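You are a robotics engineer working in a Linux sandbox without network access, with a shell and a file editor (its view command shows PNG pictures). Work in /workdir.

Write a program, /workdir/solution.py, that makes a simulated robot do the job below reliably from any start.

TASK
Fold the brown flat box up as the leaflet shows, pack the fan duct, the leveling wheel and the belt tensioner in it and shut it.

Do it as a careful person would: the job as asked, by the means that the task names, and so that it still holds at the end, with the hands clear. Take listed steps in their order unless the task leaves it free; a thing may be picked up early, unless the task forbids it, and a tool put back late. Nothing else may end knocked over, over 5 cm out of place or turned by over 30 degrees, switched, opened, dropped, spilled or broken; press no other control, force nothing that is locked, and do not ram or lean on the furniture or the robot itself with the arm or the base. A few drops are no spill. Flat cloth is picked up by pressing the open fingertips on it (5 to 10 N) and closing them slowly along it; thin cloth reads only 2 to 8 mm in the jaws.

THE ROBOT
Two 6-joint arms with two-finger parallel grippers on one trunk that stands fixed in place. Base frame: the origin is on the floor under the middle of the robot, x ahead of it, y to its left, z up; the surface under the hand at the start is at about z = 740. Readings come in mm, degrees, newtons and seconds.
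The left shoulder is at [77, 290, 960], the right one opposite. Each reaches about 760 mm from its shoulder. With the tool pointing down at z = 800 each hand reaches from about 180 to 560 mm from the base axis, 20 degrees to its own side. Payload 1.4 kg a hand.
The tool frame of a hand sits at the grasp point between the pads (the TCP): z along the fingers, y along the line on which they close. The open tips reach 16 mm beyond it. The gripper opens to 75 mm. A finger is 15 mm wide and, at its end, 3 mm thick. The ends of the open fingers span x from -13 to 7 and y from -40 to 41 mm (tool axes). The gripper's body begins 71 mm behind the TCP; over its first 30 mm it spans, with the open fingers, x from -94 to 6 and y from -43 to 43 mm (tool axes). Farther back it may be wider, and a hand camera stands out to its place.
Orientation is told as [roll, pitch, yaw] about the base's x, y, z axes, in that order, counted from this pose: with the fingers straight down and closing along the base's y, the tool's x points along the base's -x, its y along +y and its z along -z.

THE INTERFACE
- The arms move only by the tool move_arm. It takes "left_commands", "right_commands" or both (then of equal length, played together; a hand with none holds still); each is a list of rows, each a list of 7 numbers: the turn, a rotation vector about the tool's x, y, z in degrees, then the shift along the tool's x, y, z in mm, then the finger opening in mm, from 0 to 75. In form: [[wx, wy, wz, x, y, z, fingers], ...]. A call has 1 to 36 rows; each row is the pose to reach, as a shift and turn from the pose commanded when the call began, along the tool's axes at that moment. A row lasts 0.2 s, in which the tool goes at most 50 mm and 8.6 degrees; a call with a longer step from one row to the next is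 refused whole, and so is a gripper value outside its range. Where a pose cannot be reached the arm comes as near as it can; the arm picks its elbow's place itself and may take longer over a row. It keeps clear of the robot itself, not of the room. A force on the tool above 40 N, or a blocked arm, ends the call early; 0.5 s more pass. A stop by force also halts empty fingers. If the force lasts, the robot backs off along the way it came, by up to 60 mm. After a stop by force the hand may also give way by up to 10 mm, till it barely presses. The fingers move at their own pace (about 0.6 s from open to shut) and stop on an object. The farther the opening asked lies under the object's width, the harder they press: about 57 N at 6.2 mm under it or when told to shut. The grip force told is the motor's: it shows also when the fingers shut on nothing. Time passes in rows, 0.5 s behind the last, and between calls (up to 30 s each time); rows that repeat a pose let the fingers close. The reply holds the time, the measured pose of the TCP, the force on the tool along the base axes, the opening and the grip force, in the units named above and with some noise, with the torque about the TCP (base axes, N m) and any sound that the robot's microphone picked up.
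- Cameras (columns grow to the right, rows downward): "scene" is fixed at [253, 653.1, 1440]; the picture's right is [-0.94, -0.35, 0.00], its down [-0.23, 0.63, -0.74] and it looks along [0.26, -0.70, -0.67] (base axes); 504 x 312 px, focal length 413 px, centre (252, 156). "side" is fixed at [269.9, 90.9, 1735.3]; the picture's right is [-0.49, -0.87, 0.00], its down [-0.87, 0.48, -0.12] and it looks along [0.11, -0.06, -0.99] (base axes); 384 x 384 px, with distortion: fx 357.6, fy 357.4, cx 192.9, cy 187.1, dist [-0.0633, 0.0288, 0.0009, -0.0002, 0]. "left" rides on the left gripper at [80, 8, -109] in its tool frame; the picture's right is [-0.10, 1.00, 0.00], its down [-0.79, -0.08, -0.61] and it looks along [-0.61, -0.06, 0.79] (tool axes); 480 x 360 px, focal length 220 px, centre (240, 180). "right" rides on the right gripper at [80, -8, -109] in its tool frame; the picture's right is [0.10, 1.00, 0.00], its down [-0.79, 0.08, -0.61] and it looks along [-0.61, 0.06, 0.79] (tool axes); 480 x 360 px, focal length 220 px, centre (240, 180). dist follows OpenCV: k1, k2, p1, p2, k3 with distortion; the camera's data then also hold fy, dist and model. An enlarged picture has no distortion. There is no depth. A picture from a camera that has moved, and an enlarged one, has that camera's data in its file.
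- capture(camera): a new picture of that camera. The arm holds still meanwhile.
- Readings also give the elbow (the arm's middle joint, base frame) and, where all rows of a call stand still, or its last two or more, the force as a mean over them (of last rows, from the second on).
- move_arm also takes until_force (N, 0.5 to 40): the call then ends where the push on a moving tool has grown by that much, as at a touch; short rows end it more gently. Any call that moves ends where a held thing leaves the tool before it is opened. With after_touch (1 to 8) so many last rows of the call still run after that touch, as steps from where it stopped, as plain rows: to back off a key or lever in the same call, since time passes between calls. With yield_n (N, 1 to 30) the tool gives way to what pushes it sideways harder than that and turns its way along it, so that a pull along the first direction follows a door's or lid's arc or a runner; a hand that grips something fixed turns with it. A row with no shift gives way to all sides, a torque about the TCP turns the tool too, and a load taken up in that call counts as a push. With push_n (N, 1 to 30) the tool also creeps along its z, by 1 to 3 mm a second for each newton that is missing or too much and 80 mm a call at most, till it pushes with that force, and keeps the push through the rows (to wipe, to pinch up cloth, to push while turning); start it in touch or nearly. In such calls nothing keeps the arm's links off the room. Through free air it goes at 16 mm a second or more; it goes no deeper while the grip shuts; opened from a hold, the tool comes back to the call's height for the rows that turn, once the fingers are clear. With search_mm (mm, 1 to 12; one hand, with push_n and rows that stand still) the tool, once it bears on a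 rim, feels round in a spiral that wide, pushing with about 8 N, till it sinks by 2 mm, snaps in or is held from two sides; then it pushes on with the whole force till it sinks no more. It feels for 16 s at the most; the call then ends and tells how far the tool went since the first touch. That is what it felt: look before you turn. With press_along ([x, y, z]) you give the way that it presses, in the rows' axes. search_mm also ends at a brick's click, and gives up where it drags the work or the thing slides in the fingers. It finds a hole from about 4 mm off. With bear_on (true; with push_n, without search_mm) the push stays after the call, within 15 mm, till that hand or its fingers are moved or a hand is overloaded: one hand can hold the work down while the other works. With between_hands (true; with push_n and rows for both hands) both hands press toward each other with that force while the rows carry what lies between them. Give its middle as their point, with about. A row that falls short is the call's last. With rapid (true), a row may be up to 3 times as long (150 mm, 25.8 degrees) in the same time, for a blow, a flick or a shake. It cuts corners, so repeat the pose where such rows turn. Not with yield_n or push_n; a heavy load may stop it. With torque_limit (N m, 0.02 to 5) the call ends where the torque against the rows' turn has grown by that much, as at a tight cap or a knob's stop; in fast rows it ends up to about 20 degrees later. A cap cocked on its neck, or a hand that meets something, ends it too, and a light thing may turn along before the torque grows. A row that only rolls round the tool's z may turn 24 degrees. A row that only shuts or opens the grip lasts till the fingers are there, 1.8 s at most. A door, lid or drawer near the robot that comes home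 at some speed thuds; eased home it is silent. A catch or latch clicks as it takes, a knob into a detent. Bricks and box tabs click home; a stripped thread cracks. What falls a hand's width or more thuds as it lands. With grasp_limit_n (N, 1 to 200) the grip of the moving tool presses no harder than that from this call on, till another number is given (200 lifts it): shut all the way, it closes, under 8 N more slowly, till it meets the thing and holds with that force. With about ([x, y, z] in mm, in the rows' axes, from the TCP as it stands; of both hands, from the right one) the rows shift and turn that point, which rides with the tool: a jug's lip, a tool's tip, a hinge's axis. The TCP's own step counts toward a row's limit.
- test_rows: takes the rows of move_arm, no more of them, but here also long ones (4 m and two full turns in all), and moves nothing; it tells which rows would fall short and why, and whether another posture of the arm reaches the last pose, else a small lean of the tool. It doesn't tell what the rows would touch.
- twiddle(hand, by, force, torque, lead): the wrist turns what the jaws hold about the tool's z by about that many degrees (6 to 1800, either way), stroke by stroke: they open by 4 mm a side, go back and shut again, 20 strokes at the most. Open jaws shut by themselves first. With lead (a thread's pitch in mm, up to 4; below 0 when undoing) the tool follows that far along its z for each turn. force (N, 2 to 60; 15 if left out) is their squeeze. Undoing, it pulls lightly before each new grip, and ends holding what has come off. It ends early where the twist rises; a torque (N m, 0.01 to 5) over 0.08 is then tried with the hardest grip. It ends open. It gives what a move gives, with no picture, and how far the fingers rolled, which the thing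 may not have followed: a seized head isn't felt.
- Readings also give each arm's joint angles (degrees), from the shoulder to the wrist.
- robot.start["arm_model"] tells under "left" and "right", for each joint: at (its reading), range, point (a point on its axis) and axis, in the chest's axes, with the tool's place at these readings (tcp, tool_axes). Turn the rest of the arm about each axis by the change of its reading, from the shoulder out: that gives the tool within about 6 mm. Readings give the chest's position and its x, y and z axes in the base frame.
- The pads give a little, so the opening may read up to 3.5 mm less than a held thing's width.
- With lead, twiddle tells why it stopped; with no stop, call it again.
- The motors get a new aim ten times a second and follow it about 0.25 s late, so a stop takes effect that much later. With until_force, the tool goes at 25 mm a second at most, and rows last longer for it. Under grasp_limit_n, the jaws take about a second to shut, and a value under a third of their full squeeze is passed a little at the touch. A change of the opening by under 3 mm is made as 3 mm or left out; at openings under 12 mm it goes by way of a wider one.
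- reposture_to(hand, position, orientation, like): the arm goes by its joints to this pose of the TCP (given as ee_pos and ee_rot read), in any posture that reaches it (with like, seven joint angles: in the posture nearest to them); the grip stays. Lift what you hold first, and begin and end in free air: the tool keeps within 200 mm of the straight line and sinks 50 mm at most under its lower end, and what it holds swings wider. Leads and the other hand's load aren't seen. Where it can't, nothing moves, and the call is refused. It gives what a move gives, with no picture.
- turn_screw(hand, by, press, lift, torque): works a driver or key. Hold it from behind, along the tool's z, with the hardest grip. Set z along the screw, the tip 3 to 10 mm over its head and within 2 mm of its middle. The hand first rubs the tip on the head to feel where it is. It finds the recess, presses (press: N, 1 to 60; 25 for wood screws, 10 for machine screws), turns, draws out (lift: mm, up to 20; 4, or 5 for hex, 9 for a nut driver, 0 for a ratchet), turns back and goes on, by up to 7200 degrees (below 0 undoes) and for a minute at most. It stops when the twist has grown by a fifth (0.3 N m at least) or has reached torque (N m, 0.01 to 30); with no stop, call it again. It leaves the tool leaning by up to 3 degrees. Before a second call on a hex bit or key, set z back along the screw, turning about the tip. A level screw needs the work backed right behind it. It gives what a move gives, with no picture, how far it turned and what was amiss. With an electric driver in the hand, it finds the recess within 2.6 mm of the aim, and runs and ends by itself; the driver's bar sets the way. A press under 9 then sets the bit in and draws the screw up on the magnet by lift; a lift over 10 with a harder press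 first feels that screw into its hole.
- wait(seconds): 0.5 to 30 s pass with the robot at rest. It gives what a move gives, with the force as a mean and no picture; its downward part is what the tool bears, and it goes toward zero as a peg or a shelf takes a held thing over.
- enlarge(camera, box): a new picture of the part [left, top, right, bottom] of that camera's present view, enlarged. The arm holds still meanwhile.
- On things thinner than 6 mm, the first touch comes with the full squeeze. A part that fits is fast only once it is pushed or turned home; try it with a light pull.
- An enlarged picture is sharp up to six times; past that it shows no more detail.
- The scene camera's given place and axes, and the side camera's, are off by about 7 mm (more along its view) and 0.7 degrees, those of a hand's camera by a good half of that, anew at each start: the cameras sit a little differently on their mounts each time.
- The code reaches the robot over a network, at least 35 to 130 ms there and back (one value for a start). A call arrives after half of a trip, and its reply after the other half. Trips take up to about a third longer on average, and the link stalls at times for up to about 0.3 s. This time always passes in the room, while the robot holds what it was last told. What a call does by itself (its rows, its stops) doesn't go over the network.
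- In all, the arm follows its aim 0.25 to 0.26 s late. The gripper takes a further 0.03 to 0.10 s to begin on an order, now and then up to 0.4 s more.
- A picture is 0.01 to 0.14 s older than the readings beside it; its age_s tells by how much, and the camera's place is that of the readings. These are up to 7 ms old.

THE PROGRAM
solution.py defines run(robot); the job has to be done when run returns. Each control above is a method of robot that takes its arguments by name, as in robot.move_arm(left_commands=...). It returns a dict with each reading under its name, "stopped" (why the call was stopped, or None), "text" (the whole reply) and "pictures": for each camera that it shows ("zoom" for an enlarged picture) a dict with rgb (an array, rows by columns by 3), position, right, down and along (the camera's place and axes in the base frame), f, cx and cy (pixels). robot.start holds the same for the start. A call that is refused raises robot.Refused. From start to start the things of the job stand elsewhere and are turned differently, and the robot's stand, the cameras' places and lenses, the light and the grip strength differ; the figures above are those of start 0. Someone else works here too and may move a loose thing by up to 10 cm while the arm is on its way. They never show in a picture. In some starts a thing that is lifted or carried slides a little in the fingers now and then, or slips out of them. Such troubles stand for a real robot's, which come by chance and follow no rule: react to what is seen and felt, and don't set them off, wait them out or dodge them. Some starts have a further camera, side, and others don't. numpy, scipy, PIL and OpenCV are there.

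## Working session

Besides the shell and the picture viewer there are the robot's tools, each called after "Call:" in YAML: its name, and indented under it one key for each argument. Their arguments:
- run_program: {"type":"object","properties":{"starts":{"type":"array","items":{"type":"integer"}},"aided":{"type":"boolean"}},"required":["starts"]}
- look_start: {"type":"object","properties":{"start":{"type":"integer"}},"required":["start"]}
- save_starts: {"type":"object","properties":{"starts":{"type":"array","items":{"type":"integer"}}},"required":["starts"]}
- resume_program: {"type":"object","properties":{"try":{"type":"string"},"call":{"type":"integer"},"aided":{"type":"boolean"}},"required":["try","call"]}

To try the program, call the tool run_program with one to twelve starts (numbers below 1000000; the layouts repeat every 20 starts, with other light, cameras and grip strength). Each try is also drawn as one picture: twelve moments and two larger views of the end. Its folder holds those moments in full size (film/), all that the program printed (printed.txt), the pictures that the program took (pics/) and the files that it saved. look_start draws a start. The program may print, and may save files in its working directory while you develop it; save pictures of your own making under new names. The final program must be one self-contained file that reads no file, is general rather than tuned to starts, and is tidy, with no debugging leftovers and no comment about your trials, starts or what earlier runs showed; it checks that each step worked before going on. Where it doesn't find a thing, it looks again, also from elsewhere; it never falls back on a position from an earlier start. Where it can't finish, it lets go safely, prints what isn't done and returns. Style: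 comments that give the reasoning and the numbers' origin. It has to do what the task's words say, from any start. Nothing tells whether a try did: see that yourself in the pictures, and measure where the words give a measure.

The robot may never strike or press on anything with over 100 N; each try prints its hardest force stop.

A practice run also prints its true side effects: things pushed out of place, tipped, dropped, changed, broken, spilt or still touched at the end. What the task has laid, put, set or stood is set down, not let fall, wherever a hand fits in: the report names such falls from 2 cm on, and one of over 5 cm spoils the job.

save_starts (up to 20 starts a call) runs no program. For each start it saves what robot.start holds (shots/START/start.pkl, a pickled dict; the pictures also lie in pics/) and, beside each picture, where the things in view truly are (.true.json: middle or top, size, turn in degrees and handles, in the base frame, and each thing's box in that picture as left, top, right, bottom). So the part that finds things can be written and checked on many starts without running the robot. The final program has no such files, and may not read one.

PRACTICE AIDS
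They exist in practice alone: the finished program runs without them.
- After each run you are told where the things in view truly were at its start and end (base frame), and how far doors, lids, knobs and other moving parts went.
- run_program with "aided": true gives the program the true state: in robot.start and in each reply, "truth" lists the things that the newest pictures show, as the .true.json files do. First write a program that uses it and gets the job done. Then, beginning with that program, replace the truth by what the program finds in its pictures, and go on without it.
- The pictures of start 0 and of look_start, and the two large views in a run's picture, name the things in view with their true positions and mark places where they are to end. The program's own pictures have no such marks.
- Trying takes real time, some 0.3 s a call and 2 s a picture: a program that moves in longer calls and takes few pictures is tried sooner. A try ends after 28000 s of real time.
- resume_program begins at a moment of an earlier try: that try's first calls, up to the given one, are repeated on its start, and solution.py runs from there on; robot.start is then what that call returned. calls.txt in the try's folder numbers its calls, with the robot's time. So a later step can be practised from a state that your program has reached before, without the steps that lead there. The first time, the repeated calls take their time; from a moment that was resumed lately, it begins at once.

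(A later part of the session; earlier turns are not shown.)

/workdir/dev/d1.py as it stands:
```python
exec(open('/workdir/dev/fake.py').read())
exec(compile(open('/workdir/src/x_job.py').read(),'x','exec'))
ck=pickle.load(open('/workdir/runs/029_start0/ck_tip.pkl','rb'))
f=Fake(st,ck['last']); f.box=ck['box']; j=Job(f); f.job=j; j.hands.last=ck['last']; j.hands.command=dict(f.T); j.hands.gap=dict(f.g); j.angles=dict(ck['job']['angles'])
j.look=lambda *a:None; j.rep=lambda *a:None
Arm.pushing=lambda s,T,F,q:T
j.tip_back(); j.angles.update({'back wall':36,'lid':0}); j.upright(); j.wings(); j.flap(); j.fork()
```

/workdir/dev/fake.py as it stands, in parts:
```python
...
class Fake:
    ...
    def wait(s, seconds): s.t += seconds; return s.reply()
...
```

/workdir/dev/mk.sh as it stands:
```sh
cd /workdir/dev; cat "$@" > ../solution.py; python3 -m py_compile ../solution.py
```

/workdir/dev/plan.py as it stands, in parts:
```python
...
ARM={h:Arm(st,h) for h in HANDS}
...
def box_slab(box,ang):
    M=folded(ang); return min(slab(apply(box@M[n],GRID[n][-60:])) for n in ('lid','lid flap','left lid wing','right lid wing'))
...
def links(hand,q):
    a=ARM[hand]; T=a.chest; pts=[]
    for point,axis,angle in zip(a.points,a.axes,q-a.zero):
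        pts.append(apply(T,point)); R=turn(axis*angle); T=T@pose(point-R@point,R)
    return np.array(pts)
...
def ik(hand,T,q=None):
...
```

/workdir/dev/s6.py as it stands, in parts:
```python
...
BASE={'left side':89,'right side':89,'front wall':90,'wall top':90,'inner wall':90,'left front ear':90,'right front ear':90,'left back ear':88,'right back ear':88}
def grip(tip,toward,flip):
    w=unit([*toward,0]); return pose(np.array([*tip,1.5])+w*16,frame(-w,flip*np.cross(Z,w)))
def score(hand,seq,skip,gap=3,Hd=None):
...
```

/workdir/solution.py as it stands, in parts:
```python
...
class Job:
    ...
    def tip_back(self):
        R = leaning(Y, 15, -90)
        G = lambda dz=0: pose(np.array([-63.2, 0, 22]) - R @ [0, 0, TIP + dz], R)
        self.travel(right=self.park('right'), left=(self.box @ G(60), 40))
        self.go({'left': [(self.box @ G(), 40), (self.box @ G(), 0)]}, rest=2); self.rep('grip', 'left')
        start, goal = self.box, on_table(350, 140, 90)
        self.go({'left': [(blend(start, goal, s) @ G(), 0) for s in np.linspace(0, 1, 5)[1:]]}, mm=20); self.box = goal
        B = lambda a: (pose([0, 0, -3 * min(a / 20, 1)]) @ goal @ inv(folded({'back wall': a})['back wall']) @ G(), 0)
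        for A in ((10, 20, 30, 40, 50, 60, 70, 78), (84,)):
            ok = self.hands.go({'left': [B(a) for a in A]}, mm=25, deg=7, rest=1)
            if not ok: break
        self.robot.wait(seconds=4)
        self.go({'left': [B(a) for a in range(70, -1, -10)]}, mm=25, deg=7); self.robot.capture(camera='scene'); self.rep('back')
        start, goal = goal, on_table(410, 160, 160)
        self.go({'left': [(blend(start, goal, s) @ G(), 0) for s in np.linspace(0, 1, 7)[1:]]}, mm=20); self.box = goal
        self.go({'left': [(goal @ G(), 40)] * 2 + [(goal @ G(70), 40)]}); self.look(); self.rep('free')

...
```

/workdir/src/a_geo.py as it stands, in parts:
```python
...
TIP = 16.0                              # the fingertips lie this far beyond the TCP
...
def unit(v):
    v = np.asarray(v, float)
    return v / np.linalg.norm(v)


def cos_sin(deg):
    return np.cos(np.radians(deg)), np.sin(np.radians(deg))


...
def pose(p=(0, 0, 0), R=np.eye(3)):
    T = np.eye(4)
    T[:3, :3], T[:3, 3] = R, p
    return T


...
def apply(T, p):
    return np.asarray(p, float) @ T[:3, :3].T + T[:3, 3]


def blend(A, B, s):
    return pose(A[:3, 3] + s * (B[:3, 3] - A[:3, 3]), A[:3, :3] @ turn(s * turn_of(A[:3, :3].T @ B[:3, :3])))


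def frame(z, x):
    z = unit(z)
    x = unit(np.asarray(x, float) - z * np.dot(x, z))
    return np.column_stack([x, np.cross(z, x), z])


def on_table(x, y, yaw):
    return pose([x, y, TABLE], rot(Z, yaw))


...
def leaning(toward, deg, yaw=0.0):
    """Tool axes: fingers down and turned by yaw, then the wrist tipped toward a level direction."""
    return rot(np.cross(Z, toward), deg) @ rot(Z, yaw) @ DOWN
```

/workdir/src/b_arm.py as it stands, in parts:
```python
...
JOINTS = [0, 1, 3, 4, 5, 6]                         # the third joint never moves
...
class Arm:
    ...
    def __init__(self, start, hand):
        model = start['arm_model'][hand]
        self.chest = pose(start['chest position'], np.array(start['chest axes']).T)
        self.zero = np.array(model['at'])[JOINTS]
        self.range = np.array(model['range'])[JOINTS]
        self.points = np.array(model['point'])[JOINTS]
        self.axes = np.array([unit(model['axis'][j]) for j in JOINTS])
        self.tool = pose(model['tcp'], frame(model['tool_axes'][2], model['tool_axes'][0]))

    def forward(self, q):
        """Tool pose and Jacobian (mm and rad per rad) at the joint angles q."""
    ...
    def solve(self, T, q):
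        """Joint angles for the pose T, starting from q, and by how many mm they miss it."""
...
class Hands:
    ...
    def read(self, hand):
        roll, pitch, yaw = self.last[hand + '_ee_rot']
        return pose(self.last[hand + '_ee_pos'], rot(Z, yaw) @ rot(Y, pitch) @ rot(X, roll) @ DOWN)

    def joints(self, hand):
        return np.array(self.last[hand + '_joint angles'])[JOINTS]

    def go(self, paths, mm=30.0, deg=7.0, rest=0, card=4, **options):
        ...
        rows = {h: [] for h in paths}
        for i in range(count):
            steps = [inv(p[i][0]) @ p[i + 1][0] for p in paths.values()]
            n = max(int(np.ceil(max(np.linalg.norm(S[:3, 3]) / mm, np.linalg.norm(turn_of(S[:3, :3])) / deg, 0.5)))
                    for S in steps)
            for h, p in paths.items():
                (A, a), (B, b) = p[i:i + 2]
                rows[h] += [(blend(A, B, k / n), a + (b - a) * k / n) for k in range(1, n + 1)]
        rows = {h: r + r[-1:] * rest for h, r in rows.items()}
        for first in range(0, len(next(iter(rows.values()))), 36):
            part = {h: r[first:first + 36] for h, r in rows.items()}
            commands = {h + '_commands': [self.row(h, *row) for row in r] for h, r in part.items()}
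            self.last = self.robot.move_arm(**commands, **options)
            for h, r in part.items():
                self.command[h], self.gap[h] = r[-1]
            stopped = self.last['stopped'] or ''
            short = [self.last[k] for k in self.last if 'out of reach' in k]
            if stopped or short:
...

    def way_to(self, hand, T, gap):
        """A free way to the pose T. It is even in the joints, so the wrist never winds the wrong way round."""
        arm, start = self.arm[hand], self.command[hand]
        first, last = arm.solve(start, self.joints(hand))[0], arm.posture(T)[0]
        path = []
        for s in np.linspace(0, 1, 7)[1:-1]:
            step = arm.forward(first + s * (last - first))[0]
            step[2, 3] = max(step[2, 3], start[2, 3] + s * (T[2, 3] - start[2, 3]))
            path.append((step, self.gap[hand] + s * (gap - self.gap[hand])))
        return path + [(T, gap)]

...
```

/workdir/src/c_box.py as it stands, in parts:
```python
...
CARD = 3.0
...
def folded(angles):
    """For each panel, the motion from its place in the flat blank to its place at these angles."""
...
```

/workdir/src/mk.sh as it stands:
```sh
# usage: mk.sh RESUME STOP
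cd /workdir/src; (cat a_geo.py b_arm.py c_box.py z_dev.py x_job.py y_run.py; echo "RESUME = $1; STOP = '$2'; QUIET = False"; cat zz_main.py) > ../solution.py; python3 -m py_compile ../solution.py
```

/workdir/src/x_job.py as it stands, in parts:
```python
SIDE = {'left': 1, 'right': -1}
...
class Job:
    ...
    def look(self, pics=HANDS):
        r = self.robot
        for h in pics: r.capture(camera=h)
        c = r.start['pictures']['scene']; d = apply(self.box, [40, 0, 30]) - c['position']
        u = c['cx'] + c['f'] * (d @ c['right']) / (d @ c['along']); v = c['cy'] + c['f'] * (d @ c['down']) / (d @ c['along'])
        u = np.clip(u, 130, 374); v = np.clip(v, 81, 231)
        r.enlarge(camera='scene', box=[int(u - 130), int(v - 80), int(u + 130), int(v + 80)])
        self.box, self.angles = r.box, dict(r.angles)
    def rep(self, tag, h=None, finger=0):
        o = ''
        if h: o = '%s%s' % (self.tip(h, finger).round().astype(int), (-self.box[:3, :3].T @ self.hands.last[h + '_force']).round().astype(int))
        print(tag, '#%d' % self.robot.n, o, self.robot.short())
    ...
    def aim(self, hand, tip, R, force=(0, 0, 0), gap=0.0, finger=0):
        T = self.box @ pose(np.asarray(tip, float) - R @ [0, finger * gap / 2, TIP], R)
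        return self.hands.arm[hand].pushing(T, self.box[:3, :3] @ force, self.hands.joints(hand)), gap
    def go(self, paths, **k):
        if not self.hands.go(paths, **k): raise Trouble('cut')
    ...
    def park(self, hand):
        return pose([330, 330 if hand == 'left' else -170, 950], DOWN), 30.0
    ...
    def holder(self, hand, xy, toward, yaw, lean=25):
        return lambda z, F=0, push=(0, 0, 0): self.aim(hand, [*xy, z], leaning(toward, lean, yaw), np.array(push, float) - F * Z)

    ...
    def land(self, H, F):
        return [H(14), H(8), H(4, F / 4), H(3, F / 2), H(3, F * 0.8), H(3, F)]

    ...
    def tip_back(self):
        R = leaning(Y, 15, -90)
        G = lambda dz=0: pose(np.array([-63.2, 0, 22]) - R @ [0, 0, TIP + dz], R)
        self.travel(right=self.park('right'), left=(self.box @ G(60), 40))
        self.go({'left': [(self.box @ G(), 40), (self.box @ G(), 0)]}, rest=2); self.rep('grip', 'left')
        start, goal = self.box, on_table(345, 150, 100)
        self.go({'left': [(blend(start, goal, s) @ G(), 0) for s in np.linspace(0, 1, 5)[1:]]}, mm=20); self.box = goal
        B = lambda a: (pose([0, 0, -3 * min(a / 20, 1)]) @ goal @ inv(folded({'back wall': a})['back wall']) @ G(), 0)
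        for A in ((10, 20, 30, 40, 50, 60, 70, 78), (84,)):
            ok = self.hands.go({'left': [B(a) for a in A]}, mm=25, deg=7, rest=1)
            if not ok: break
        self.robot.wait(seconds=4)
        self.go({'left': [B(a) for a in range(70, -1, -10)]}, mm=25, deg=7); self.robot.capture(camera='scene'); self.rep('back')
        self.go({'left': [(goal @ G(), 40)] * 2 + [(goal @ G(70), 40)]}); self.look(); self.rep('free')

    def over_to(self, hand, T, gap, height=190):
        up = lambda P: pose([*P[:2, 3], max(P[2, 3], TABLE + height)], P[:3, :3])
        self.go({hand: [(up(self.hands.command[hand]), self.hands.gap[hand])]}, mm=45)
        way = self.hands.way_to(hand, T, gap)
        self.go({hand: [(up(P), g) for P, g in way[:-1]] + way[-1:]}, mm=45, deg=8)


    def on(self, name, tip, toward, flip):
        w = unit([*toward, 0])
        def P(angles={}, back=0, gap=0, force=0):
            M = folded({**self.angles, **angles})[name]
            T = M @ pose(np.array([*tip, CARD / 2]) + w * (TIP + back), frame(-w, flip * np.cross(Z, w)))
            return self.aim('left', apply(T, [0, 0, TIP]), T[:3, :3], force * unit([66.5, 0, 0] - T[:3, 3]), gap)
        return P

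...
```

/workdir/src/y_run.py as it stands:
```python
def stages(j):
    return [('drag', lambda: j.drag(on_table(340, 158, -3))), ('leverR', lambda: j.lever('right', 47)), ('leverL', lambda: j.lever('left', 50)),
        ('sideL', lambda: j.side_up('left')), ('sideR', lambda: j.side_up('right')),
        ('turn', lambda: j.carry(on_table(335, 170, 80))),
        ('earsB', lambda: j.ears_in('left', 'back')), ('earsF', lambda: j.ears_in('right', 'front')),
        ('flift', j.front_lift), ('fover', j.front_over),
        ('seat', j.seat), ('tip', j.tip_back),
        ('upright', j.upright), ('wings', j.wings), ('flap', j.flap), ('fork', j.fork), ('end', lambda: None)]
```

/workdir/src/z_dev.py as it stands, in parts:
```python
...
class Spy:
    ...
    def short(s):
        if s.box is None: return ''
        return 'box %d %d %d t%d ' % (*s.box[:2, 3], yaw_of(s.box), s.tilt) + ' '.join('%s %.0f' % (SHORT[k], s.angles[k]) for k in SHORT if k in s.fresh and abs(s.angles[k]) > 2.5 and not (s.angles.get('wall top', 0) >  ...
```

```bash
cd /workdir/dev; cat > s7.py <<'EOF'
import sys
exec(open('/workdir/dev/s6.py').read().split("if __name__")[0])
def show(hand,box,name,G,D=38,A=(0,40,80,120,165)):
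    o=''
    for a in A:
        ang={**BASE,'back wall':D,name:a}; T=box@folded(ang)[name]@G
        q,e,m,reach=ik(hand,T); o+=' | %d,%d,%d r%d%s'%(*q[3:],reach,' X' if e>1 else '')
    return o
for th,cx,cy in ((-15,340,220),(-30,340,250),(-45,380,250),(-60,420,250),(-60,460,250)):
  for tilt in (15,35):
    for flip in (1,-1):
        c,n=cos_sin(tilt)
        print(th,cx,cy,tilt,flip,show('right',on_table(cx,cy,th),'lid flap',grip((256,-48),(n,-c),flip)))
EOF
python3 s7.py
```

```text
-15 340 220 15 1  | -47,33,-118 r405 X | -42,42,118 r403 X | -51,54,118 r383 X | -66,61,108 r377 | -82,61,70 r389
-15 340 220 15 -1  | -23,29,36 r466 | -26,44,-3 r419 | -44,60,-36 r366 | -69,71,-70 r341 | -88,71,-110 r374 X
-15 340 220 35 1  | 23,23,118 r475 X | 3,47,118 r428 X | -25,71,118 r373 X | -61,87,107 r345 | -88,87,71 r375 X
-15 340 220 35 -1  | 45,24,4 r516 X | 24,50,-19 r484 | -13,77,-40 r399 | -55,98,-69 r351 | -88,98,-111 r399 X
-30 340 250 15 1  | -66,52,-118 r341 X | -62,61,118 r340 X | -65,75,118 r327 X | -77,83,110 r327 | -88,83,68 r338 X
-30 340 250 15 -1  | -48,46,44 r385 | -42,62,4 r354 | -52,81,-30 r326 | -73,95,-68 r321 | -88,95,-112 r354 X
-30 340 250 35 1  | -24,36,-118 r373 X | -21,61,118 r353 X | -35,90,118 r326 X | -66,110,113 r316 | -88,110,65 r340 X
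-30 340 250 35 -1  | 0,33,23 r456 | 0,63,-5 r418 | -17,95,-29 r375 | -53,120,-64 r354 | -88,120,-116 r402 X
-45 380 250 15 1  | -76,69,-118 r303 X | -71,82,-118 r296 X | -72,92,118 r297 X | -82,102,112 r302 | -88,102,66 r311 X
-45 380 250 15 -1  | -60,61,47 r329 | -50,78,9 r315 | -54,99,-26 r310 | -72,113,-66 r321 | -88,113,-114 r354 X
-45 380 250 35 1  | -44,49,-118 r319 X | -33,78,-118 r304 X | -37,105,118 r304 X | -63,129,118 r310 X | -88,128,60 r330 X
-45 380 250 35 -1  | -22,44,35 r388 | -9,75,4 r378 | -16,110,-20 r369 | -46,136,-58 r369 | -88,136,-118 r418 X
-60 420 250 15 1  | -81,90,-118 r280 X | -73,102,-118 r282 X | -74,113,118 r283 X | -83,123,114 r295 | -88,123,63 r302 X
-60 420 250 15 -1  | -70,79,51 r283 | -54,97,14 r290 | -52,118,-21 r312 | -67,132,-63 r338 | -88,131,-117 r372 X
-60 420 250 35 1  | -57,67,-118 r277 X | -36,94,-118 r287 X | -32,122,118 r299 X | -52,147,118 r323 X | -88,147,50 r341 X
-60 420 250 35 -1  | -38,59,44 r328 | -14,90,14 r349 | -8,124,-9 r379 | -30,151,-47 r398 | -88,151,-118 r451 X
-60 460 250 15 1  | -75,86,-118 r309 X | -68,98,-118 r310 X | -69,108,118 r311 X | -78,118,114 r321 | -88,118,64 r332 X
-60 460 250 15 -1  | -64,76,50 r317 | -49,94,13 r321 | -49,114,-22 r337 | -64,127,-64 r360 | -88,127,-116 r392 X
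-60 460 250 35 1  | -51,64,-118 r311 X | -32,91,-118 r316 X | -30,118,118 r326 X | -51,143,118 r346 X | -88,142,53 r374 X
-60 460 250 35 -1  | -32,57,43 r365 | -10,87,13 r380 | -6,121,-11 r402 | -30,147,-51 r417 | -88,147,-118 r468 X
```

```bash
cd /workdir/dev; cat > s8.py <<'EOF'
import sys
exec(open('/workdir/dev/s6.py').read().split("if __name__")[0])
side=sys.argv[1]; s=1 if side=='left' else -1
for th in (-85,-95,-105,-115,-125):
  for cx,cy in ((380,250),(380,300),(420,250),(420,300),(460,250),(460,300),(420,340),(460,340)):
    box=on_table(cx,cy,th); o='%d %d %d bs%d'%(th,cx,cy,box_slab(box,{'back wall':38})); good=0
    for tilt in (15,):
      for D in (32,44):
        c,n=cos_sin(tilt)
        name=side+' lid wing'; G=grip((203,s*103),(c,s*n),-s); seq=[]
        for a in (-1,*np.linspace(0,165,6)):
            ang={**BASE,'back wall':D,name:max(a,0)}; seq.append((box,ang,box@folded(ang)[name]@G@pose([0,0,-50*(a<0)])))
        r=score('right',seq,()); o+='  %s'%(r and [int(v) for v in r]); good+=bool(r)
    if good: print(side,o,flush=True)
EOF
python3 s8.py left > ../v/s6a.txt & python3 s8.py right > ../v/s6b.txt; wait; cat ../v/s6b.txt; grep -E "4[26]0 (250|300)" ../v/s6a.txt
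```

```text
right -85 380 250 bs112  [3, 143, 417, 78, 3]  [1, 199, 450, 100, 23]
right -85 380 300 bs112  [7, 182, 438, 78, 3]  [5, 239, 481, 100, 23]
right -85 420 300 bs152  [3, 207, 475, 78, 41]  [0, 259, 510, 100, 48]
right -85 460 300 bs192  [0, 236, 512, 78, 80]  None
right -85 420 340 bs152  [6, 238, 493, 78, 41]  None
right -95 380 250 bs85  [12, 139, 353, 78, 0]  [17, 205, 414, 100, 18]
right -95 380 300 bs85  [20, 186, 384, 78, 0]  [19, 250, 448, 100, 18]
right -95 420 250 bs125  [14, 157, 388, 78, 0]  [12, 219, 443, 100, 22]
right -95 420 300 bs125  [17, 201, 414, 78, 0]  [15, 262, 475, 100, 22]
right -95 460 250 bs165  [10, 180, 425, 78, 22]  [8, 239, 474, 100, 46]
right -95 460 300 bs165  [13, 220, 446, 78, 22]  [11, 279, 504, 100, 46]
right -95 420 340 bs125  [18, 237, 440, 78, 0]  [16, 298, 502, 100, 22]
right -95 460 340 bs165  [15, 255, 470, 78, 22]  None
right -105 380 250 bs57  [20, 172, 317, 78, 0]  [31, 239, 392, 100, 14]
right -105 380 300 bs57  [31, 222, 354, 78, 0]  [32, 287, 433, 100, 14]
right -105 420 250 bs97  [21, 178, 346, 78, 0]  [26, 245, 413, 100, 18]
right -105 420 300 bs97  [28, 227, 379, 78, 0]  [28, 292, 452, 100, 18]
right -105 460 250 bs137  [23, 191, 377, 78, 0]  [22, 256, 442, 100, 23]
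right -105 460 300 bs137  [24, 238, 408, 78, 0]  [24, 301, 475, 100, 23]
right -105 420 340 bs97  [28, 266, 408, 78, 0]  [29, 330, 485, 100, 18]
right -105 460 340 bs137  [25, 276, 435, 78, 0]  [25, 338, 505, 100, 23]
right -115 420 250 bs73  [34, 230, 333, 78, 0]  [39, 293, 413, 100, 18]
right -115 420 300 bs73  [38, 280, 375, 78, 0]  [40, 342, 454, 100, 18]
right -115 460 250 bs113  [33, 233, 354, 78, 0]  [34, 297, 433, 100, 20]
right -115 460 300 bs113  [35, 282, 394, 78, 0]  [36, 345, 473, 100, 20]
right -115 420 340 bs73  None  [41, 381, 489, 100, 18]
right -115 460 340 bs113  [35, 322, 428, 78, 0]  [33, 384, 506, 100, 20]
right -125 420 250 bs56  None  [45, 332, 434, 100, 13]
right -125 420 300 bs56  None  [42, 371, 480, 100, 13]
right -125 460 250 bs96  [45, 297, 369, 78, 0]  [47, 356, 445, 100, 18]
right -125 460 300 bs96  [45, 335, 416, 78, 0]  [44, 395, 490, 100, 18]
right -125 460 340 bs96  [43, 367, 453, 78, 0]  None
left -105 420 250 bs97  [27, 280, 456, 78, 103]  [25, 335, 507, 100, 124]
left -105 420 300 bs97  [30, 318, 475, 78, 103]  None
left -105 460 250 bs137  [24, 309, 494, 78, 140]  None
left -105 460 300 bs137  [26, 344, 511, 78, 140]  None
left -115 420 250 bs73  [37, 269, 389, 78, 62]  [36, 328, 457, 100, 93]
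left -115 420 300 bs73  [40, 311, 415, 78, 62]  [39, 370, 487, 100, 93]
left -115 460 250 bs113  [34, 293, 426, 78, 97]  [33, 351, 489, 100, 128]
left -115 460 300 bs113  [37, 332, 447, 78, 97]  None
left -125 420 250 bs56  [45, 273, 345, 78, 30]  [47, 333, 422, 100, 70]
left -125 420 300 bs56  [40, 292, 377, 78, 30]  [42, 353, 456, 100, 70]
left -125 460 250 bs96  [45, 295, 376, 78, 64]  [45, 355, 452, 100, 101]
left -125 460 300 bs96  [43, 328, 406, 78, 64]  [45, 388, 482, 100, 101]
```

```bash
cd /workdir/src; python3 - <<'EOF'
s=open('x_job.py').read()
i=s.index("    def on(self, name")
s=s[:i]+'''    def on(self, hand, name, tip, toward, flip):
        w = unit([*toward, 0])
        def P(angles={}, back=0, gap=0):
            M = folded({**self.angles, **angles})[name]
            return self.box @ M @ pose(np.array([*tip, CARD / 2]) + w * (TIP + back), frame(-w, flip * np.cross(Z, w))), gap
        return P

    def ramp(self, P, a, b, n, **k):
        return [P({key: a[key] + (b[key] - a[key]) * s for key in b}, **k) for s in np.linspace(0, 1, n + 1)[1:]]

    def take(self, hand, P, height=170):
        self.over_to(hand, *P(back=50, gap=45), height); self.look((hand,))
        self.go({hand: [P(gap=45), P()]}, mm=25, rest=2); self.rep('grip')

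    def leave(self, hand, P):
        self.go({hand: [P(gap=28)] * 2 + [P(back=55, gap=28)]}, mm=25); self.look((hand,)); self.rep('free')

    def slide(self, hand, P, *goals):
        path = []
        for goal in goals:
            start = self.box
            for s in np.linspace(0, 1, 5)[1:]:
                self.box = blend(start, goal, s); path.append(P())
        self.go({hand: path}, mm=25, deg=7)

    def wall_grip(self):
        R = leaning(Y, 0, -180)
        return lambda back=0, gap=0: (self.box @ pose([-20, -81.5, 20 + TIP + back], R), gap)

    def wing(self, hand):
        G = self.wall_grip()
        if hand == 'left':
            self.take('left', G, 120)
            self.slide('left', G, on_table(450, 230, 150), on_table(450, 250, 200), on_table(420, 260, 242))
        else:
            self.slide('left', G, on_table(462, 280, 266))
        self.look(()); self.rep('slid')
        s, name = SIDE[hand], hand + ' lid wing'
        P = self.on('right', name, (203, s * 103), (0.966, s * 0.26), -s)
        self.take('right', P, 200)
        peak = {name: 165, 'back wall': 44}; rest = {name: 92, 'back wall': 42}
        self.angles.setdefault(name, 0)
        self.go({'right': self.ramp(P, self.angles, peak, 10)}, rest=1)
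        self.look(('right',)); self.rep('peak'); print(self.hands.last['right_ft_torque']); self.robot.wait(seconds=4)
        self.go({'right': self.ramp(P, peak, rest, 4)}); self.angles.update(rest)
        self.leave('right', P)

    def home(self):
        G = self.wall_grip()
        self.over_to('right', *self.park('right'), 200)
        self.slide('left', G, on_table(450, 250, 200), on_table(450, 230, 150), on_table(350, 150, 108))
        self.leave('left', G)

    def flap(self):
        H = self.holder('right', [-15, 10], [-1, 0.3, 0], -90, 28)
        P = self.on('left', 'lid flap', (248, 0), (1, 0), 1)
        self.angles.setdefault('lid flap', 0); self.angles.setdefault('lid', 0)
        self.take('left', P, 200)
        self.over_to('right', *H(70), 110); self.go({'right': self.land(H, 16)})
        peak = {'back wall': 16, 'lid': 0, 'lid flap': 120}; rest = {'back wall': 33, 'lid': 0, 'lid flap': 65}
        self.go({'left': self.ramp(P, self.angles, peak, 10)}, rest=1)
        self.look(); self.rep('peak', 'left'); self.robot.wait(seconds=3)
        self.go({'left': self.ramp(P, peak, rest, 5)}); self.angles.update(rest)
        self.leave('left', P)

    def fork(self):
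        L = folded(self.angles)['lid']
        R = L[:3, :3] @ frame(-X, Y)
        F = lambda x, n, gap, f=0: self.aim('left', apply(L, [x, 0, CARD / 2 + n]), R, -f * L[:3, 0], gap, -1)
        self.over_to('left', *F(275, 19, 45), 120); self.look(('left',))
        for P in (((250, 19, 45), (238, 19, 40, 6)), ((225, 19, 28, 8),), ((212, 19, 23, 8),), ((203, 18, 21, 6),), ((203, 4, 0),)):
            self.go({'left': [F(*p) for p in P]}, mm=8, rest=1); self.look(('left',)); self.rep(P[-1][0], 'left', -1); print(self.hands.last['left_finger_gap'])
        self.robot.wait(seconds=3)
        self.go({'left': [F(203, 16, 20), F(240, 22, 30), F(280, 22, 30)]}, mm=15); self.look(); self.rep('free')
'''
s=s.replace("on_table(345, 150, 100)","on_table(350, 140, 90)")
open('x_job.py','w').write(s)
y=open('y_run.py').read()
y=y.replace("('upright', j.upright), ('wings', j.wings),","('wingL', lambda: j.wing('left')), ('wingR', lambda: j.wing('right')), ('home', j.home),")
open('y_run.py','w').write(y)
d=open('../dev/d1.py').read().split('j.tip_back()')[0]+"j.tip_back(); j.angles.update({'back wall':36,'lid':0}); j.wing('left'); j.angles['back wall']=38; j.wing('right'); j.angles['back wall']=38; j.home(); j.flap(); j.fork()\n"
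open('../dev/d1.py','w').write(d)
EOF
cd ../dev; python3 d1.py
```

```text
    1 tip_back:214 travel:38             rows 12 apart 112 margin 11 reach 307-505 
    2 tip_back:215                       rows  6 apart 196 margin 53 reach 303-304 l:front_wall l:inner_wall l:wall_top
    3 tip_back:217                       rows  4 apart 167 margin 55 reach 310-333 l:front_wall l:wall_top
    4 tip_back:220                       rows 17 apart 189 margin 10 reach 245-319 l:inner_wall l:wall_top
    5 tip_back:220                       rows  2 apart 363 margin  5 reach 326-326 
    6 tip_back:223                       rows 17 apart 167 margin  8 reach 245-333 l:front_wall l:inner_wall l:wall_top
    7 tip_back:224                       rows  5 apart 167 margin 51 reach 333-339 
    8 take:244 over_to:228               rows  1 apart 167 margin 48 reach 345-345 
    9 take:244 over_to:230               rows 12 apart 143 margin 30 reach 353-427 
   10 wing:265 take:245                  rows  5 apart 166 margin 37 reach 418-422 l:right_side
   11 wing:266 slide:256                 rows 28 apart 180 margin 30 reach 308-470 l:back_wall l:front_wall l:inner_wall l:left_back_ear l:left_lid_wing l:left_side l:lid l:right_front_ear l:right_side l:wall_top
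   12 take:244 over_to:228               rows  1 apart 361 margin 17 reach 394-394 
   13 take:244 over_to:230               rows 12 apart 208 margin 21 reach 348-400 
   14 wing:272 take:245                  rows  6 apart 180 margin 45 reach 353-365 r:left_lid_wing
   15 wing:275                           rows 31 apart  68 margin 41 reach 338-423 r:left_lid_wing
[0.05, 0.01, 0.01]
   16 wing:277                           rows 12 apart  68 margin 47 reach 349-430 
   17 wing:278 leave:248                 rows  5 apart 112 margin 55 reach 420-430 
   18 wing:268 slide:256                 rows  4 apart 119 margin 41 reach 309-314 l:right_side
   19 take:244 over_to:228               rows  1 apart 129 margin 49 reach 433-433 
   20 take:244 over_to:230               rows 18 apart 121 margin 11 reach 234-428 
   21 wing:272 take:245                  rows  6 apart  89 margin 11 reach 245-269 r:right_lid_wing
   22 wing:275                           rows 31 apart  49 margin 17 reach 278-494 r:right_lid_wing
[0.05, 0.01, 0.01]
   23 wing:277                           rows 12 apart  47 margin 35 reach 454-495 
   24 wing:278 leave:248                 rows  5 apart  48 margin 45 reach 449-454 
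   25 home:282 over_to:228               rows  1 apart 100 margin 39 reach 461-461 
   26 home:282 over_to:230               rows 12 apart 122 margin 17 reach 394-456 
   27 home:283 slide:256                 rows 28 apart 202 margin 30 reach 321-470 l:lid l:lid_flap l:right_lid_wing l:right_side
   28 home:284 leave:248                 rows  5 apart 197 margin 32 reach 413-424 
   29 take:244 over_to:228               rows  3 apart 179 margin 10 reach 435-465 
   30 take:244 over_to:230               rows 17 apart 216 margin  1 reach 351-461 
   31 flap:290 take:245                  rows  6 apart 454 margin 16 reach 321-341 l:lid_flap
   32 flap:291 over_to:228               rows  1 apart 454 margin 17 reach 394-394 
   33 flap:291 over_to:230               rows 12 apart 227 margin 20 reach 399-449 
   34 flap:291                           rows  7 apart 228 margin 57 reach 441-444 
   35 flap:293                           rows 21 apart  60 margin 28 reach 284-325 l:lid l:lid_flap l:right_lid_wing
   36 flap:295                           rows 10 apart  77 margin 35 reach 296-319 l:lid l:lid_flap l:right_lid_wing
   37 flap:296 leave:248                 rows  5 apart 185 margin 25 reach 296-327 
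   38 fork:302 over_to:228               rows  1 apart 200 margin 25 reach 327-327 
   39 fork:302 over_to:230               rows 12 apart 204 margin 14 reach 330-348 
   40 fork:304                           rows  7 apart 225 margin 16 reach 326-344 
40.0
   41 fork:304                           rows  3 apart 210 margin 26 reach 318-322 l:lid_flap l:slab
28.0
   42 fork:304                           rows  3 apart 198 margin 30 reach 310-314 l:lid_flap l:slab
23.0
   43 fork:304                           rows  3 apart 190 margin 33 reach 305-308 l:lid_flap l:slab
21.0
   44 fork:304                           rows  2 apart 199 margin 35 reach 306-306 l:lid l:lid_flap l:slab
0.0
   45 fork:306                           rows  7 apart 197 margin 12 reach 306-349 l:lid_flap l:slab
```

```bash
cd /workdir/src; sed -i 's/on_table(350, 150, 108)/on_table(385, 150, 108)/' x_job.py; cd ../dev; python3 d1.py | tail -22 | cut -c1-130; cd ../src; sh mk.sh "('029_start0','tip')" end
```

```text
   29 take:244 over_to:228               rows  3 apart 182 margin  3 reach 465-493 
   30 take:244 over_to:230               rows 17 apart 219 margin  0 reach 371-490 left_IK
   31 flap:290 take:245                  rows  6 apart 453 margin 16 reach 343-362 l:lid_flap
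   32 flap:291 over_to:228               rows  1 apart 453 margin 17 reach 394-394 
   33 flap:291 over_to:230               rows 12 apart 227 margin 20 reach 402-474 
   34 flap:291                           rows  7 apart 228 margin 50 reach 466-470 
   35 flap:293                           rows 21 apart  60 margin 29 reach 314-358 l:lid l:lid_flap l:right_lid_wing
   36 flap:295                           rows 10 apart  76 margin 31 reach 328-352 l:lid l:lid_flap l:right_lid_wing
   37 flap:296 leave:248                 rows  5 apart 185 margin 24 reach 328-356 
   38 fork:302 over_to:228               rows  1 apart 200 margin 24 reach 356-356 
   39 fork:302 over_to:230               rows 12 apart 205 margin 15 reach 358-368 
   40 fork:304                           rows  7 apart 225 margin 17 reach 348-365 
40.0
   41 fork:304                           rows  3 apart 210 margin 27 reach 340-344 l:lid_flap
28.0
   42 fork:304                           rows  3 apart 198 margin 31 reach 333-336 l:lid_flap
23.0
   43 fork:304                           rows  3 apart 190 margin 34 reach 329-331 l:lid_flap
21.0
   44 fork:304                           rows  2 apart 199 margin 34 reach 329-329 l:lid l:lid_flap
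0.0
   45 fork:306                           rows  7 apart 197 margin 13 reach 329-369 l:lid_flap
```

Call:
resume_program:
  try: "029_start0"
  call: 146
  aided: true

```text
start 0: the program ran to its end; ended at 289 s after 44 calls; force stops 0; side effects: spares box right dust is still touched; spares box right side is still touched; picture: runs/033_start0/film.png
truly, at the start (base frame, mm): brown flat box middle [347.0, 92.0, 741.0], turned -83.0 degrees; fan duct middle [334.0, -163.0, 753.0], turned -74.0 degrees; brown flat box inside top [349.0, 92.0, 743.0], turned -83.0 degrees; leveling wheel middle [412.0, -148.0, 753.0], turned -80.0 degrees; belt tensioner middle [491.0, -134.0, 753.0], turned -88.0 degrees; spares tray middle [412.0, -148.0, 744.0], turned -80.0 degrees; brown flat box left side middle [335.0, 195.0, 741.0], turned to 0.0 degrees (shut 90.0, open 0.0); brown flat box front wall middle [260.0, 82.0, 741.0], turned to -0.0 degrees (shut 90.0, open 0.0); brown flat box left front ear middle [245.0, 184.0, 741.0], turned to -0.0 degrees (shut 90.0, open 0.0); brown flat box wall top middle [235.0, 79.0, 741.0], turned to -0.0 degrees (shut 90.0, open 0.0); brown flat box inner wall middle [211.0, 76.0, 741.0], turned to 0.0 degrees (shut 90.0, open 0.0); brown flat box left back ear middle [422.0, 205.0, 741.0], turned to 0.0 degrees (shut 90.0, open 0.0); brown flat box back wall middle [435.0, 103.0, 741.0], turned to -0.0 degrees (shut 90.0, open 0.0); brown flat box right side middle [360.0, -10.0, 741.0], turned to 0.0 degrees (shut 90.0, open 0.0); brown flat box right front ear middle [270.0, -21.0, 741.0], turned to -0.0 degrees (shut 90.0, open 0.0); brown flat box right back ear middle [447.0, 1.0, 741.0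], turned to 0.0 degrees (shut 90.0, open 0.0)
truly, at the end (base frame, mm): brown flat box middle [469.0, 290.0, 742.0], turned 177.0 degrees; fan duct middle [334.0, -163.0, 753.0], turned -74.0 degrees; brown flat box inside top [468.0, 288.0, 743.0], turned 177.0 degrees; leveling wheel middle [412.0, -148.0, 753.0], turned -80.0 degrees; belt tensioner middle [491.0, -134.0, 753.0], turned -88.0 degrees; brown flat box right side middle [387.0, 294.0, 763.0], turned to 90.9 degrees (shut 90.0, open 0.0); brown flat box right lid wing middle [397.0, 155.0, 822.0], turned to 145.8 degrees (shut 90.0, open 0.0); brown flat box right front ear middle [418.0, 356.0, 763.0], turned to 89.6 degrees (shut 90.0, open 0.0); brown flat box lid flap middle [458.0, 91.0, 868.0], turned to -4.5 degrees (shut 90.0, open 0.0); brown flat box lid middle [461.0, 148.0, 814.0], turned to 2.3 degrees (shut 90.0, open 0.0); brown flat box right back ear middle [408.0, 229.0, 763.0], turned to 86.9 degrees (shut 90.0, open 0.0); brown flat box inner wall middle [472.0, 350.0, 764.0], turned to 94.0 degrees (shut 90.0, open 0.0); brown flat box wall top middle [472.0, 354.0, 785.0], turned to 85.0 degrees (shut 90.0, open 0.0); brown flat box front wall middle [472.0, 357.0, 763.0], turned to 89.3 degrees (shut 90.0, open 0.0); brown flat box back wall middle [464.0, 207.0, 756.0], turned to 42.0 degrees (shut 90.0, open 0.0); brown flat box left lid wing middle [538.0, 153.0, 827.0], turned to 91.2 degrees (shut 90.0, open 0.0)
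truly, parts that move: brown flat box left side turns from 90 (shut) to 0 (open) degrees: 0 at the start, 0 to 88.9 on the way, 88.9 at the end; brown flat box front wall turns from 90 (shut) to 0 (open) degrees: -0 at the start, -0 to 90.5 on the way, 89.3 at the end; brown flat box left front ear turns from 90 (shut) to 0 (open) degrees: -0 at the start, -0 to 90 on the way, 89.5 at the end; brown flat box wall top turns from 90 (shut) to 0 (open) degrees: -0 at the start, -0 to 86.4 on the way, 85 at the end; brown flat box inner wall turns from 90 (shut) to 0 (open) degrees: 0 at the start, 0 to 94.8 on the way, 94 at the end; brown flat box left back ear turns from 90 (shut) to 0 (open) degrees: 0 at the start, 0 to 88.8 on the way, 83.8 at the end; brown flat box back wall turns from 90 (shut) to 0 (open) degrees: -0 at the start, -0.4 to 81.1 on the way, 42 at the end; brown flat box right side turns from 90 (shut) to 0 (open) degrees: 0 at the start, 0 to 91.8 on the way, 90.9 at the end
== tip call 146 t 208.2
grip #148 [-64  -1  24][0 1 0] box 346 176 83 t0 
back #154  box 352 151 91 t1 BW 36
free #158  box 352 151 91 t0 BW 36
== wingL call 158 t 230.4
grip #163  box 351 150 92 t1 BW 35
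slid #165  box 432 263 -117 t2 BW 35
grip #170  box 431 263 -117 t1 BW 30 LID 3 LW 4
peak #173  box 440 265 -114 t5 BW 36 LID 3 LF -16 LW 156
[0.46, 0.63, -0.55]
free #178  box 436 266 -116 t1 BW 39 LF -4 LW 91
== wingR call 178 t 266.5
slid #180  box 469 288 -93 t1 BW 39 LF -4 LW 91
grip #185  box 469 289 -93 t1 BW 38 LF -4
peak #188  box 469 291 -93 t0 BW 40 LF -15 LW 91 RW 156
[-0.06, -0.39, 0.39]
  move cut short: row 3 (row 3: the arm can't take that pose from this posture; short by 4.0 mm and 3.0 degrees)
TROUBLE cut box 469 290 -93 t0 BW 42 LF -4 LW 91 RW 146
```

View /workdir/runs/033_start0/film.png

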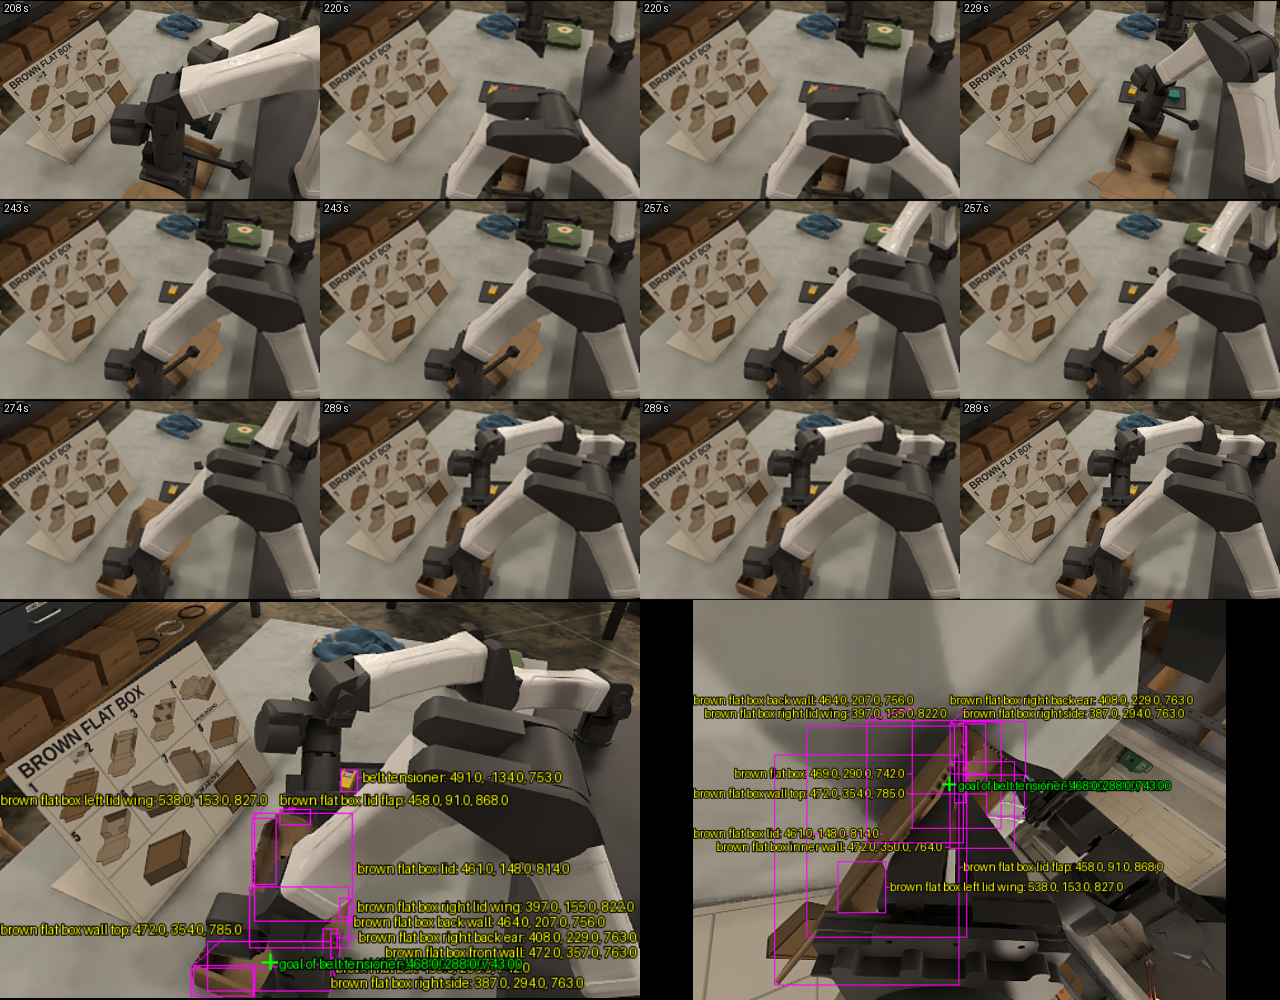

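```bash
cd /workdir/runs/033_start0; ls pics | head -40
```

```text
179_zoom.json
179_zoom.png
188_scene.json
188_scene.png
190_left.json
190_left.png
191_right.json
191_right.png
192_zoom.json
192_zoom.png
195_left.json
195_left.png
196_zoom.json
196_zoom.png
200_zoom.json
200_zoom.png
203_right.json
203_right.png
204_zoom.json
204_zoom.png
208_right.json
208_right.png
209_zoom.json
209_zoom.png
213_right.json
213_right.png
214_zoom.json
214_zoom.png
216_zoom.json
216_zoom.png
220_right.json
220_right.png
221_zoom.json
221_zoom.png
224_right.json
224_right.png
225_zoom.json
225_zoom.png
```

```bash
cd /workdir/dev; cat > q.py <<'EOF'
exec(open('/workdir/dev/plan.py').read())
L=pickle.load(open('/workdir/runs/033_start0/log.pkl','rb'))
print(ARM['right'].range.T)
for e in L[-6:]:
    r=e['reply']
    if 'right_ee_pos' in r:
        q=np.array(r['right_joint angles'])[JOINTS]; T=ARM['right'].forward(q)[0]; Lk=links('right',q)
        print(e['n'],e['call'],q,r['right_ee_pos'],T[:3,3],np.linalg.norm(Lk[3]-Lk[1]))
print(L[-1]['reply']['text'][:1500])
print(links('right',ARM['right'].zero))
EOF
python3 q.py
```

```text
[[-148.  -88.    2.  -88.    2. -118.]
 [ 173.  118.  175.   88.  178.  118.]]
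185 move_arm [  56.1   31.4  127.   -30.1   80.6 -108.2] [352.7, 110.8, 838.6] [353.  110.6 838.6] 284.1406289710503
186 move_arm [37.7 68.9 36.4 57.3 49.  22. ] [409.7, 123.9, 856.1] [409.9 123.9 856. ] 506.2231806252337
189 wait [37.7 68.9 36.4 57.3 49.  22. ] [409.9, 123.7, 856.0] [409.9 123.9 856. ] 506.2231806252337
190 move_arm [40.1 75.9 17.9 69.3 53.7 12.9] [405.8, 130.7, 861.7] [406.4 130.7 862. ] 515.9403687720344
time_s: 289.4
left_ee_pos: [386.5, 308.8, 776.1]
left_ee_rot: [-0.8, -0.6, 85.7]
left_force: [0.3, 0.1, -2.0]
left_ft_torque: [0.07, -0.06, -0.09]
left_finger_gap: 2.1
left_grip_force: 53.2
left_joint angles: [-8.9, 28.9, 0.0, 118.5, 31.6, 90.4, 76.8]
left_elbow: [206.1, 323.0, 1191.2]
right_ee_pos: [405.8, 130.7, 861.7]
right_ee_rot: [38.7, -8.9, 29.7]
right_force: [-2.4, -3.3, 2.3]
right_ft_torque: [0.12, 0.04, 0.17]
right_finger_gap: 2.1
right_grip_force: 56.9
right_joint angles: [40.1, 75.9, 0.0, 17.9, 69.3, 53.7, 12.9]
right_elbow: [271.0, -122.1, 1024.0]
right hand out of reach, approached as far as the arm can: row 3 (row 3: the arm can't take that pose from this posture; short by 4.0 mm and 3.0 degrees)
right joints allow a turn about the tool's z of: [100.0, -130.0]
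chest position: [0.1, 0.1, 960.0]
chest axes: [[1.0, 0.0, 0.0], [0.0, 1.0, 0.0], [0.0, 0.0, 1.0]]
[[  60.  -299.9  919.1]
 [  78.6 -292.5  960. ]
 [ 170.2 -256.  1204.9]
 [ 404.2 -162.7 1192.4]
 [ 440.8 -148.  1118.4]
 [ 404.1 -162.6 1083.1]]
```

```bash
cd /workdir/src; python3 - <<'EOF'
s=open('b_arm.py').read()
s=s.replace("""        self.range = np.array(model['range'])[JOINTS]
""","""        self.range = np.array(model['range'])[JOINTS] + [2, -2]
        self.range[2, 0] = 24       # an elbow straighter than this is not followed
""")
s=s.replace("""        rows = {h: r + r[-1:] * rest for h, r in rows.items()}
""","""        rows = {h: self.within_reach(h, r) for h, r in rows.items()}
        rows = {h: r + r[-1:] * rest for h, r in rows.items()}
""")
s=s.replace("""    def way_to(self""","""    def within_reach(self, hand, rows):
        \"\"\"The rows, each moved to the nearest pose that the joints allow, so that none falls short.\"\"\"
        arm, q, out = self.arm[hand], self.joints(hand), []
        worst = 0
        for T, gap in rows:
            q, miss = arm.solve(T, q)
            worst = max(worst, miss)
            out.append((arm.forward(q)[0] if miss > 0.3 else T, gap))
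        if worst > 3: print('  (clamped %s by %.0f)' % (hand, worst), q.round())
        return out

    def way_to(self""")
open('b_arm.py','w').write(s)
s=open('x_job.py').read()
s=s.replace("on_table(462, 280, 266)","on_table(455, 250, 266)").replace("peak = {name: 165, 'back wall': 44}; rest = {name: 92, 'back wall': 42}","peak = {name: 165, 'back wall': 41}; rest = {name: 92, 'back wall': 39}")
s=s.replace("on_table(385, 150, 108)","on_table(370, 150, 108)")
open('x_job.py','w').write(s)
EOF
sh mk.sh "('033_start0','wingR')" end
```

```text
(no output)
```

Call:
resume_program:
  try: "033_start0"
  call: 178
  aided: true

```text
start 0: the program crashed; ended at 307 s after 23 calls; force stops 0; side effects: none; picture: runs/034_start0/film.png
truly, at the start (base frame, mm): brown flat box middle [347.0, 92.0, 741.0], turned -83.0 degrees; fan duct middle [334.0, -163.0, 753.0], turned -74.0 degrees; brown flat box inside top [349.0, 92.0, 743.0], turned -83.0 degrees; leveling wheel middle [412.0, -148.0, 753.0], turned -80.0 degrees; belt tensioner middle [491.0, -134.0, 753.0], turned -88.0 degrees; spares tray middle [412.0, -148.0, 744.0], turned -80.0 degrees; brown flat box left side middle [335.0, 195.0, 741.0], turned to 0.0 degrees (shut 90.0, open 0.0); brown flat box front wall middle [260.0, 82.0, 741.0], turned to -0.0 degrees (shut 90.0, open 0.0); brown flat box left front ear middle [245.0, 184.0, 741.0], turned to -0.0 degrees (shut 90.0, open 0.0); brown flat box wall top middle [235.0, 79.0, 741.0], turned to -0.0 degrees (shut 90.0, open 0.0); brown flat box inner wall middle [211.0, 76.0, 741.0], turned to 0.0 degrees (shut 90.0, open 0.0); brown flat box left back ear middle [422.0, 205.0, 741.0], turned to 0.0 degrees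 (shut 90.0, open 0.0); brown flat box back wall middle [435.0, 103.0, 741.0], turned to -0.0 degrees (shut 90.0, open 0.0); brown flat box right side middle [360.0, -10.0, 741.0], turned to 0.0 degrees (shut 90.0, open 0.0); brown flat box right front ear middle [270.0, -21.0, 741.0], turned to -0.0 degrees (shut 90.0, open 0.0); brown flat box right back ear middle [447.0, 1.0, 741.0], turned to 0.0 degrees (shut 90.0, open 0.0)
truly, at the end (base frame, mm): brown flat box middle [378.0, 149.0, 741.0], turned 20.0 degrees; fan duct middle [334.0, -163.0, 753.0], turned -74.0 degrees; brown flat box inside top [378.0, 151.0, 743.0], turned 20.0 degrees; leveling wheel middle [412.0, -148.0, 753.0], turned -80.0 degrees; belt tensioner middle [491.0, -134.0, 753.0], turned -88.0 degrees; brown flat box right side middle [454.0, 177.0, 763.0], turned to 91.0 degrees (shut 90.0, open 0.0); brown flat box wall top middle [400.0, 89.0, 785.0], turned to 85.0 degrees (shut 90.0, open 0.0); brown flat box right front ear middle [450.0, 108.0, 763.0], turned to 89.6 degrees (shut 90.0, open 0.0); brown flat box right back ear middle [410.0, 229.0, 762.0], turned to 86.6 degrees (shut 90.0, open 0.0); brown flat box right lid wing middle [402.0, 310.0, 818.0], turned to 89.3 degrees (shut 90.0, open 0.0); brown flat box inner wall middle [398.0, 93.0, 764.0], turned to 94.0 degrees (shut 90.0, open 0.0); brown flat box front wall middle [401.0, 86.0, 763.0], turned to 89.3 degrees (shut 90.0, open 0.0); brown flat box back wall middle [350.0, 228.0, 754.0], turned to 36.6 degrees (shut 90.0, open 0.0); spares tray middle [412.0, -148.0, 744.0], turned -80.0 degrees; brown flat box lid middle [327.0, 291.0, 804.0], turned to -0.1 degrees (shut 90.0, open 0.0); brown flat box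 left front ear middle [348.0, 71.0, 764.0], turned to 89.5 degrees (shut 90.0, open 0.0)
truly, parts that move: brown flat box left side turns from 90 (shut) to 0 (open) degrees: 0 at the start, 0 to 88.9 on the way, 88.8 at the end; brown flat box front wall turns from 90 (shut) to 0 (open) degrees: -0 at the start, -0 to 90.5 on the way, 89.3 at the end; brown flat box left front ear turns from 90 (shut) to 0 (open) degrees: -0 at the start, -0 to 89.5 on the way, 89.5 at the end; brown flat box wall top turns from 90 (shut) to 0 (open) degrees: -0 at the start, -0 to 86.4 on the way, 85 at the end; brown flat box inner wall turns from 90 (shut) to 0 (open) degrees: 0 at the start, 0 to 94.8 on the way, 94 at the end; brown flat box left back ear turns from 90 (shut) to 0 (open) degrees: 0 at the start, 0 to 88.8 on the way, 83.7 at the end; brown flat box back wall turns from 90 (shut) to 0 (open) degrees: -0 at the start, -0.4 to 81.1 on the way, 36.6 at the end; brown flat box right side turns from 90 (shut) to 0 (open) degrees: 0 at the start, 0 to 91.8 on the way, 91 at the end
== wingR call 178 t 266.5
slid #180  box 461 260 -93 t1 BW 39 LF -4 LW 91
grip #185  box 461 260 -93 t1 BW 38 LF -4
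peak #188  box 461 261 -93 t0 BW 39 LF -16 LW 91 RW 156
[-0.07, -0.42, 0.31]
free #193  box 462 263 -91 t0 BW 38 LF -5 RW 89
== home call 193 t 293.0
free #199  box 378 149 110 t0 BW 37 RW 89
== flap call 199 t 304.9
  (clamped left by 32) [-49.  35. 104.  79.  42. -46.]

Traceback (most recent call last):
  File "solution.py", line 648, in run
    f()
    ~^^
  File "solution.py", line 601, in flap
    self.take('left', P, 200)
    ~~~~~~~~~^^^^^^^^^^^^^^^^
  File "solution.py", line 555, in take
    self.over_to(hand, *P(back=50, gap=45), height); self.look((hand,))
    ~~~~~~~~~~~~^^^^^^^^^^^^^^^^^^^^^^^^^^^^^^^^^^^
  File "solution.py", line 541, in over_to
    self.go({hand: [(up(P), g) for P, g in way[:-1]] + way[-1:]}, mm=45, deg=8)
    ~~~~~~~^^^^^^^^^^^^^^^^^^^^^^^^^^^^^^^^^^^^^^^^^^^^^^^^^^^^^^^^^^^^^^^^^^^^
  File "solution.py", line 337, in go
    if not self.hands.go(paths, **k): raise Trouble('cut')
           ~~~~~~~~~~~~~^^^^^^^^^^^^
  File "solution.py", line 172, in go
    self.last = self.robot.move_arm(**commands, **options)
                ~~~~~~~~~~~~~~~~~~~^^^^^^^^^^^^^^^^^^^^^^^
  File "solution.py", line 302, in call
    r = f(**kw); s.n += 1; s.note(r)
Refused: row 16 steps farther than a row can; nothing moved
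```

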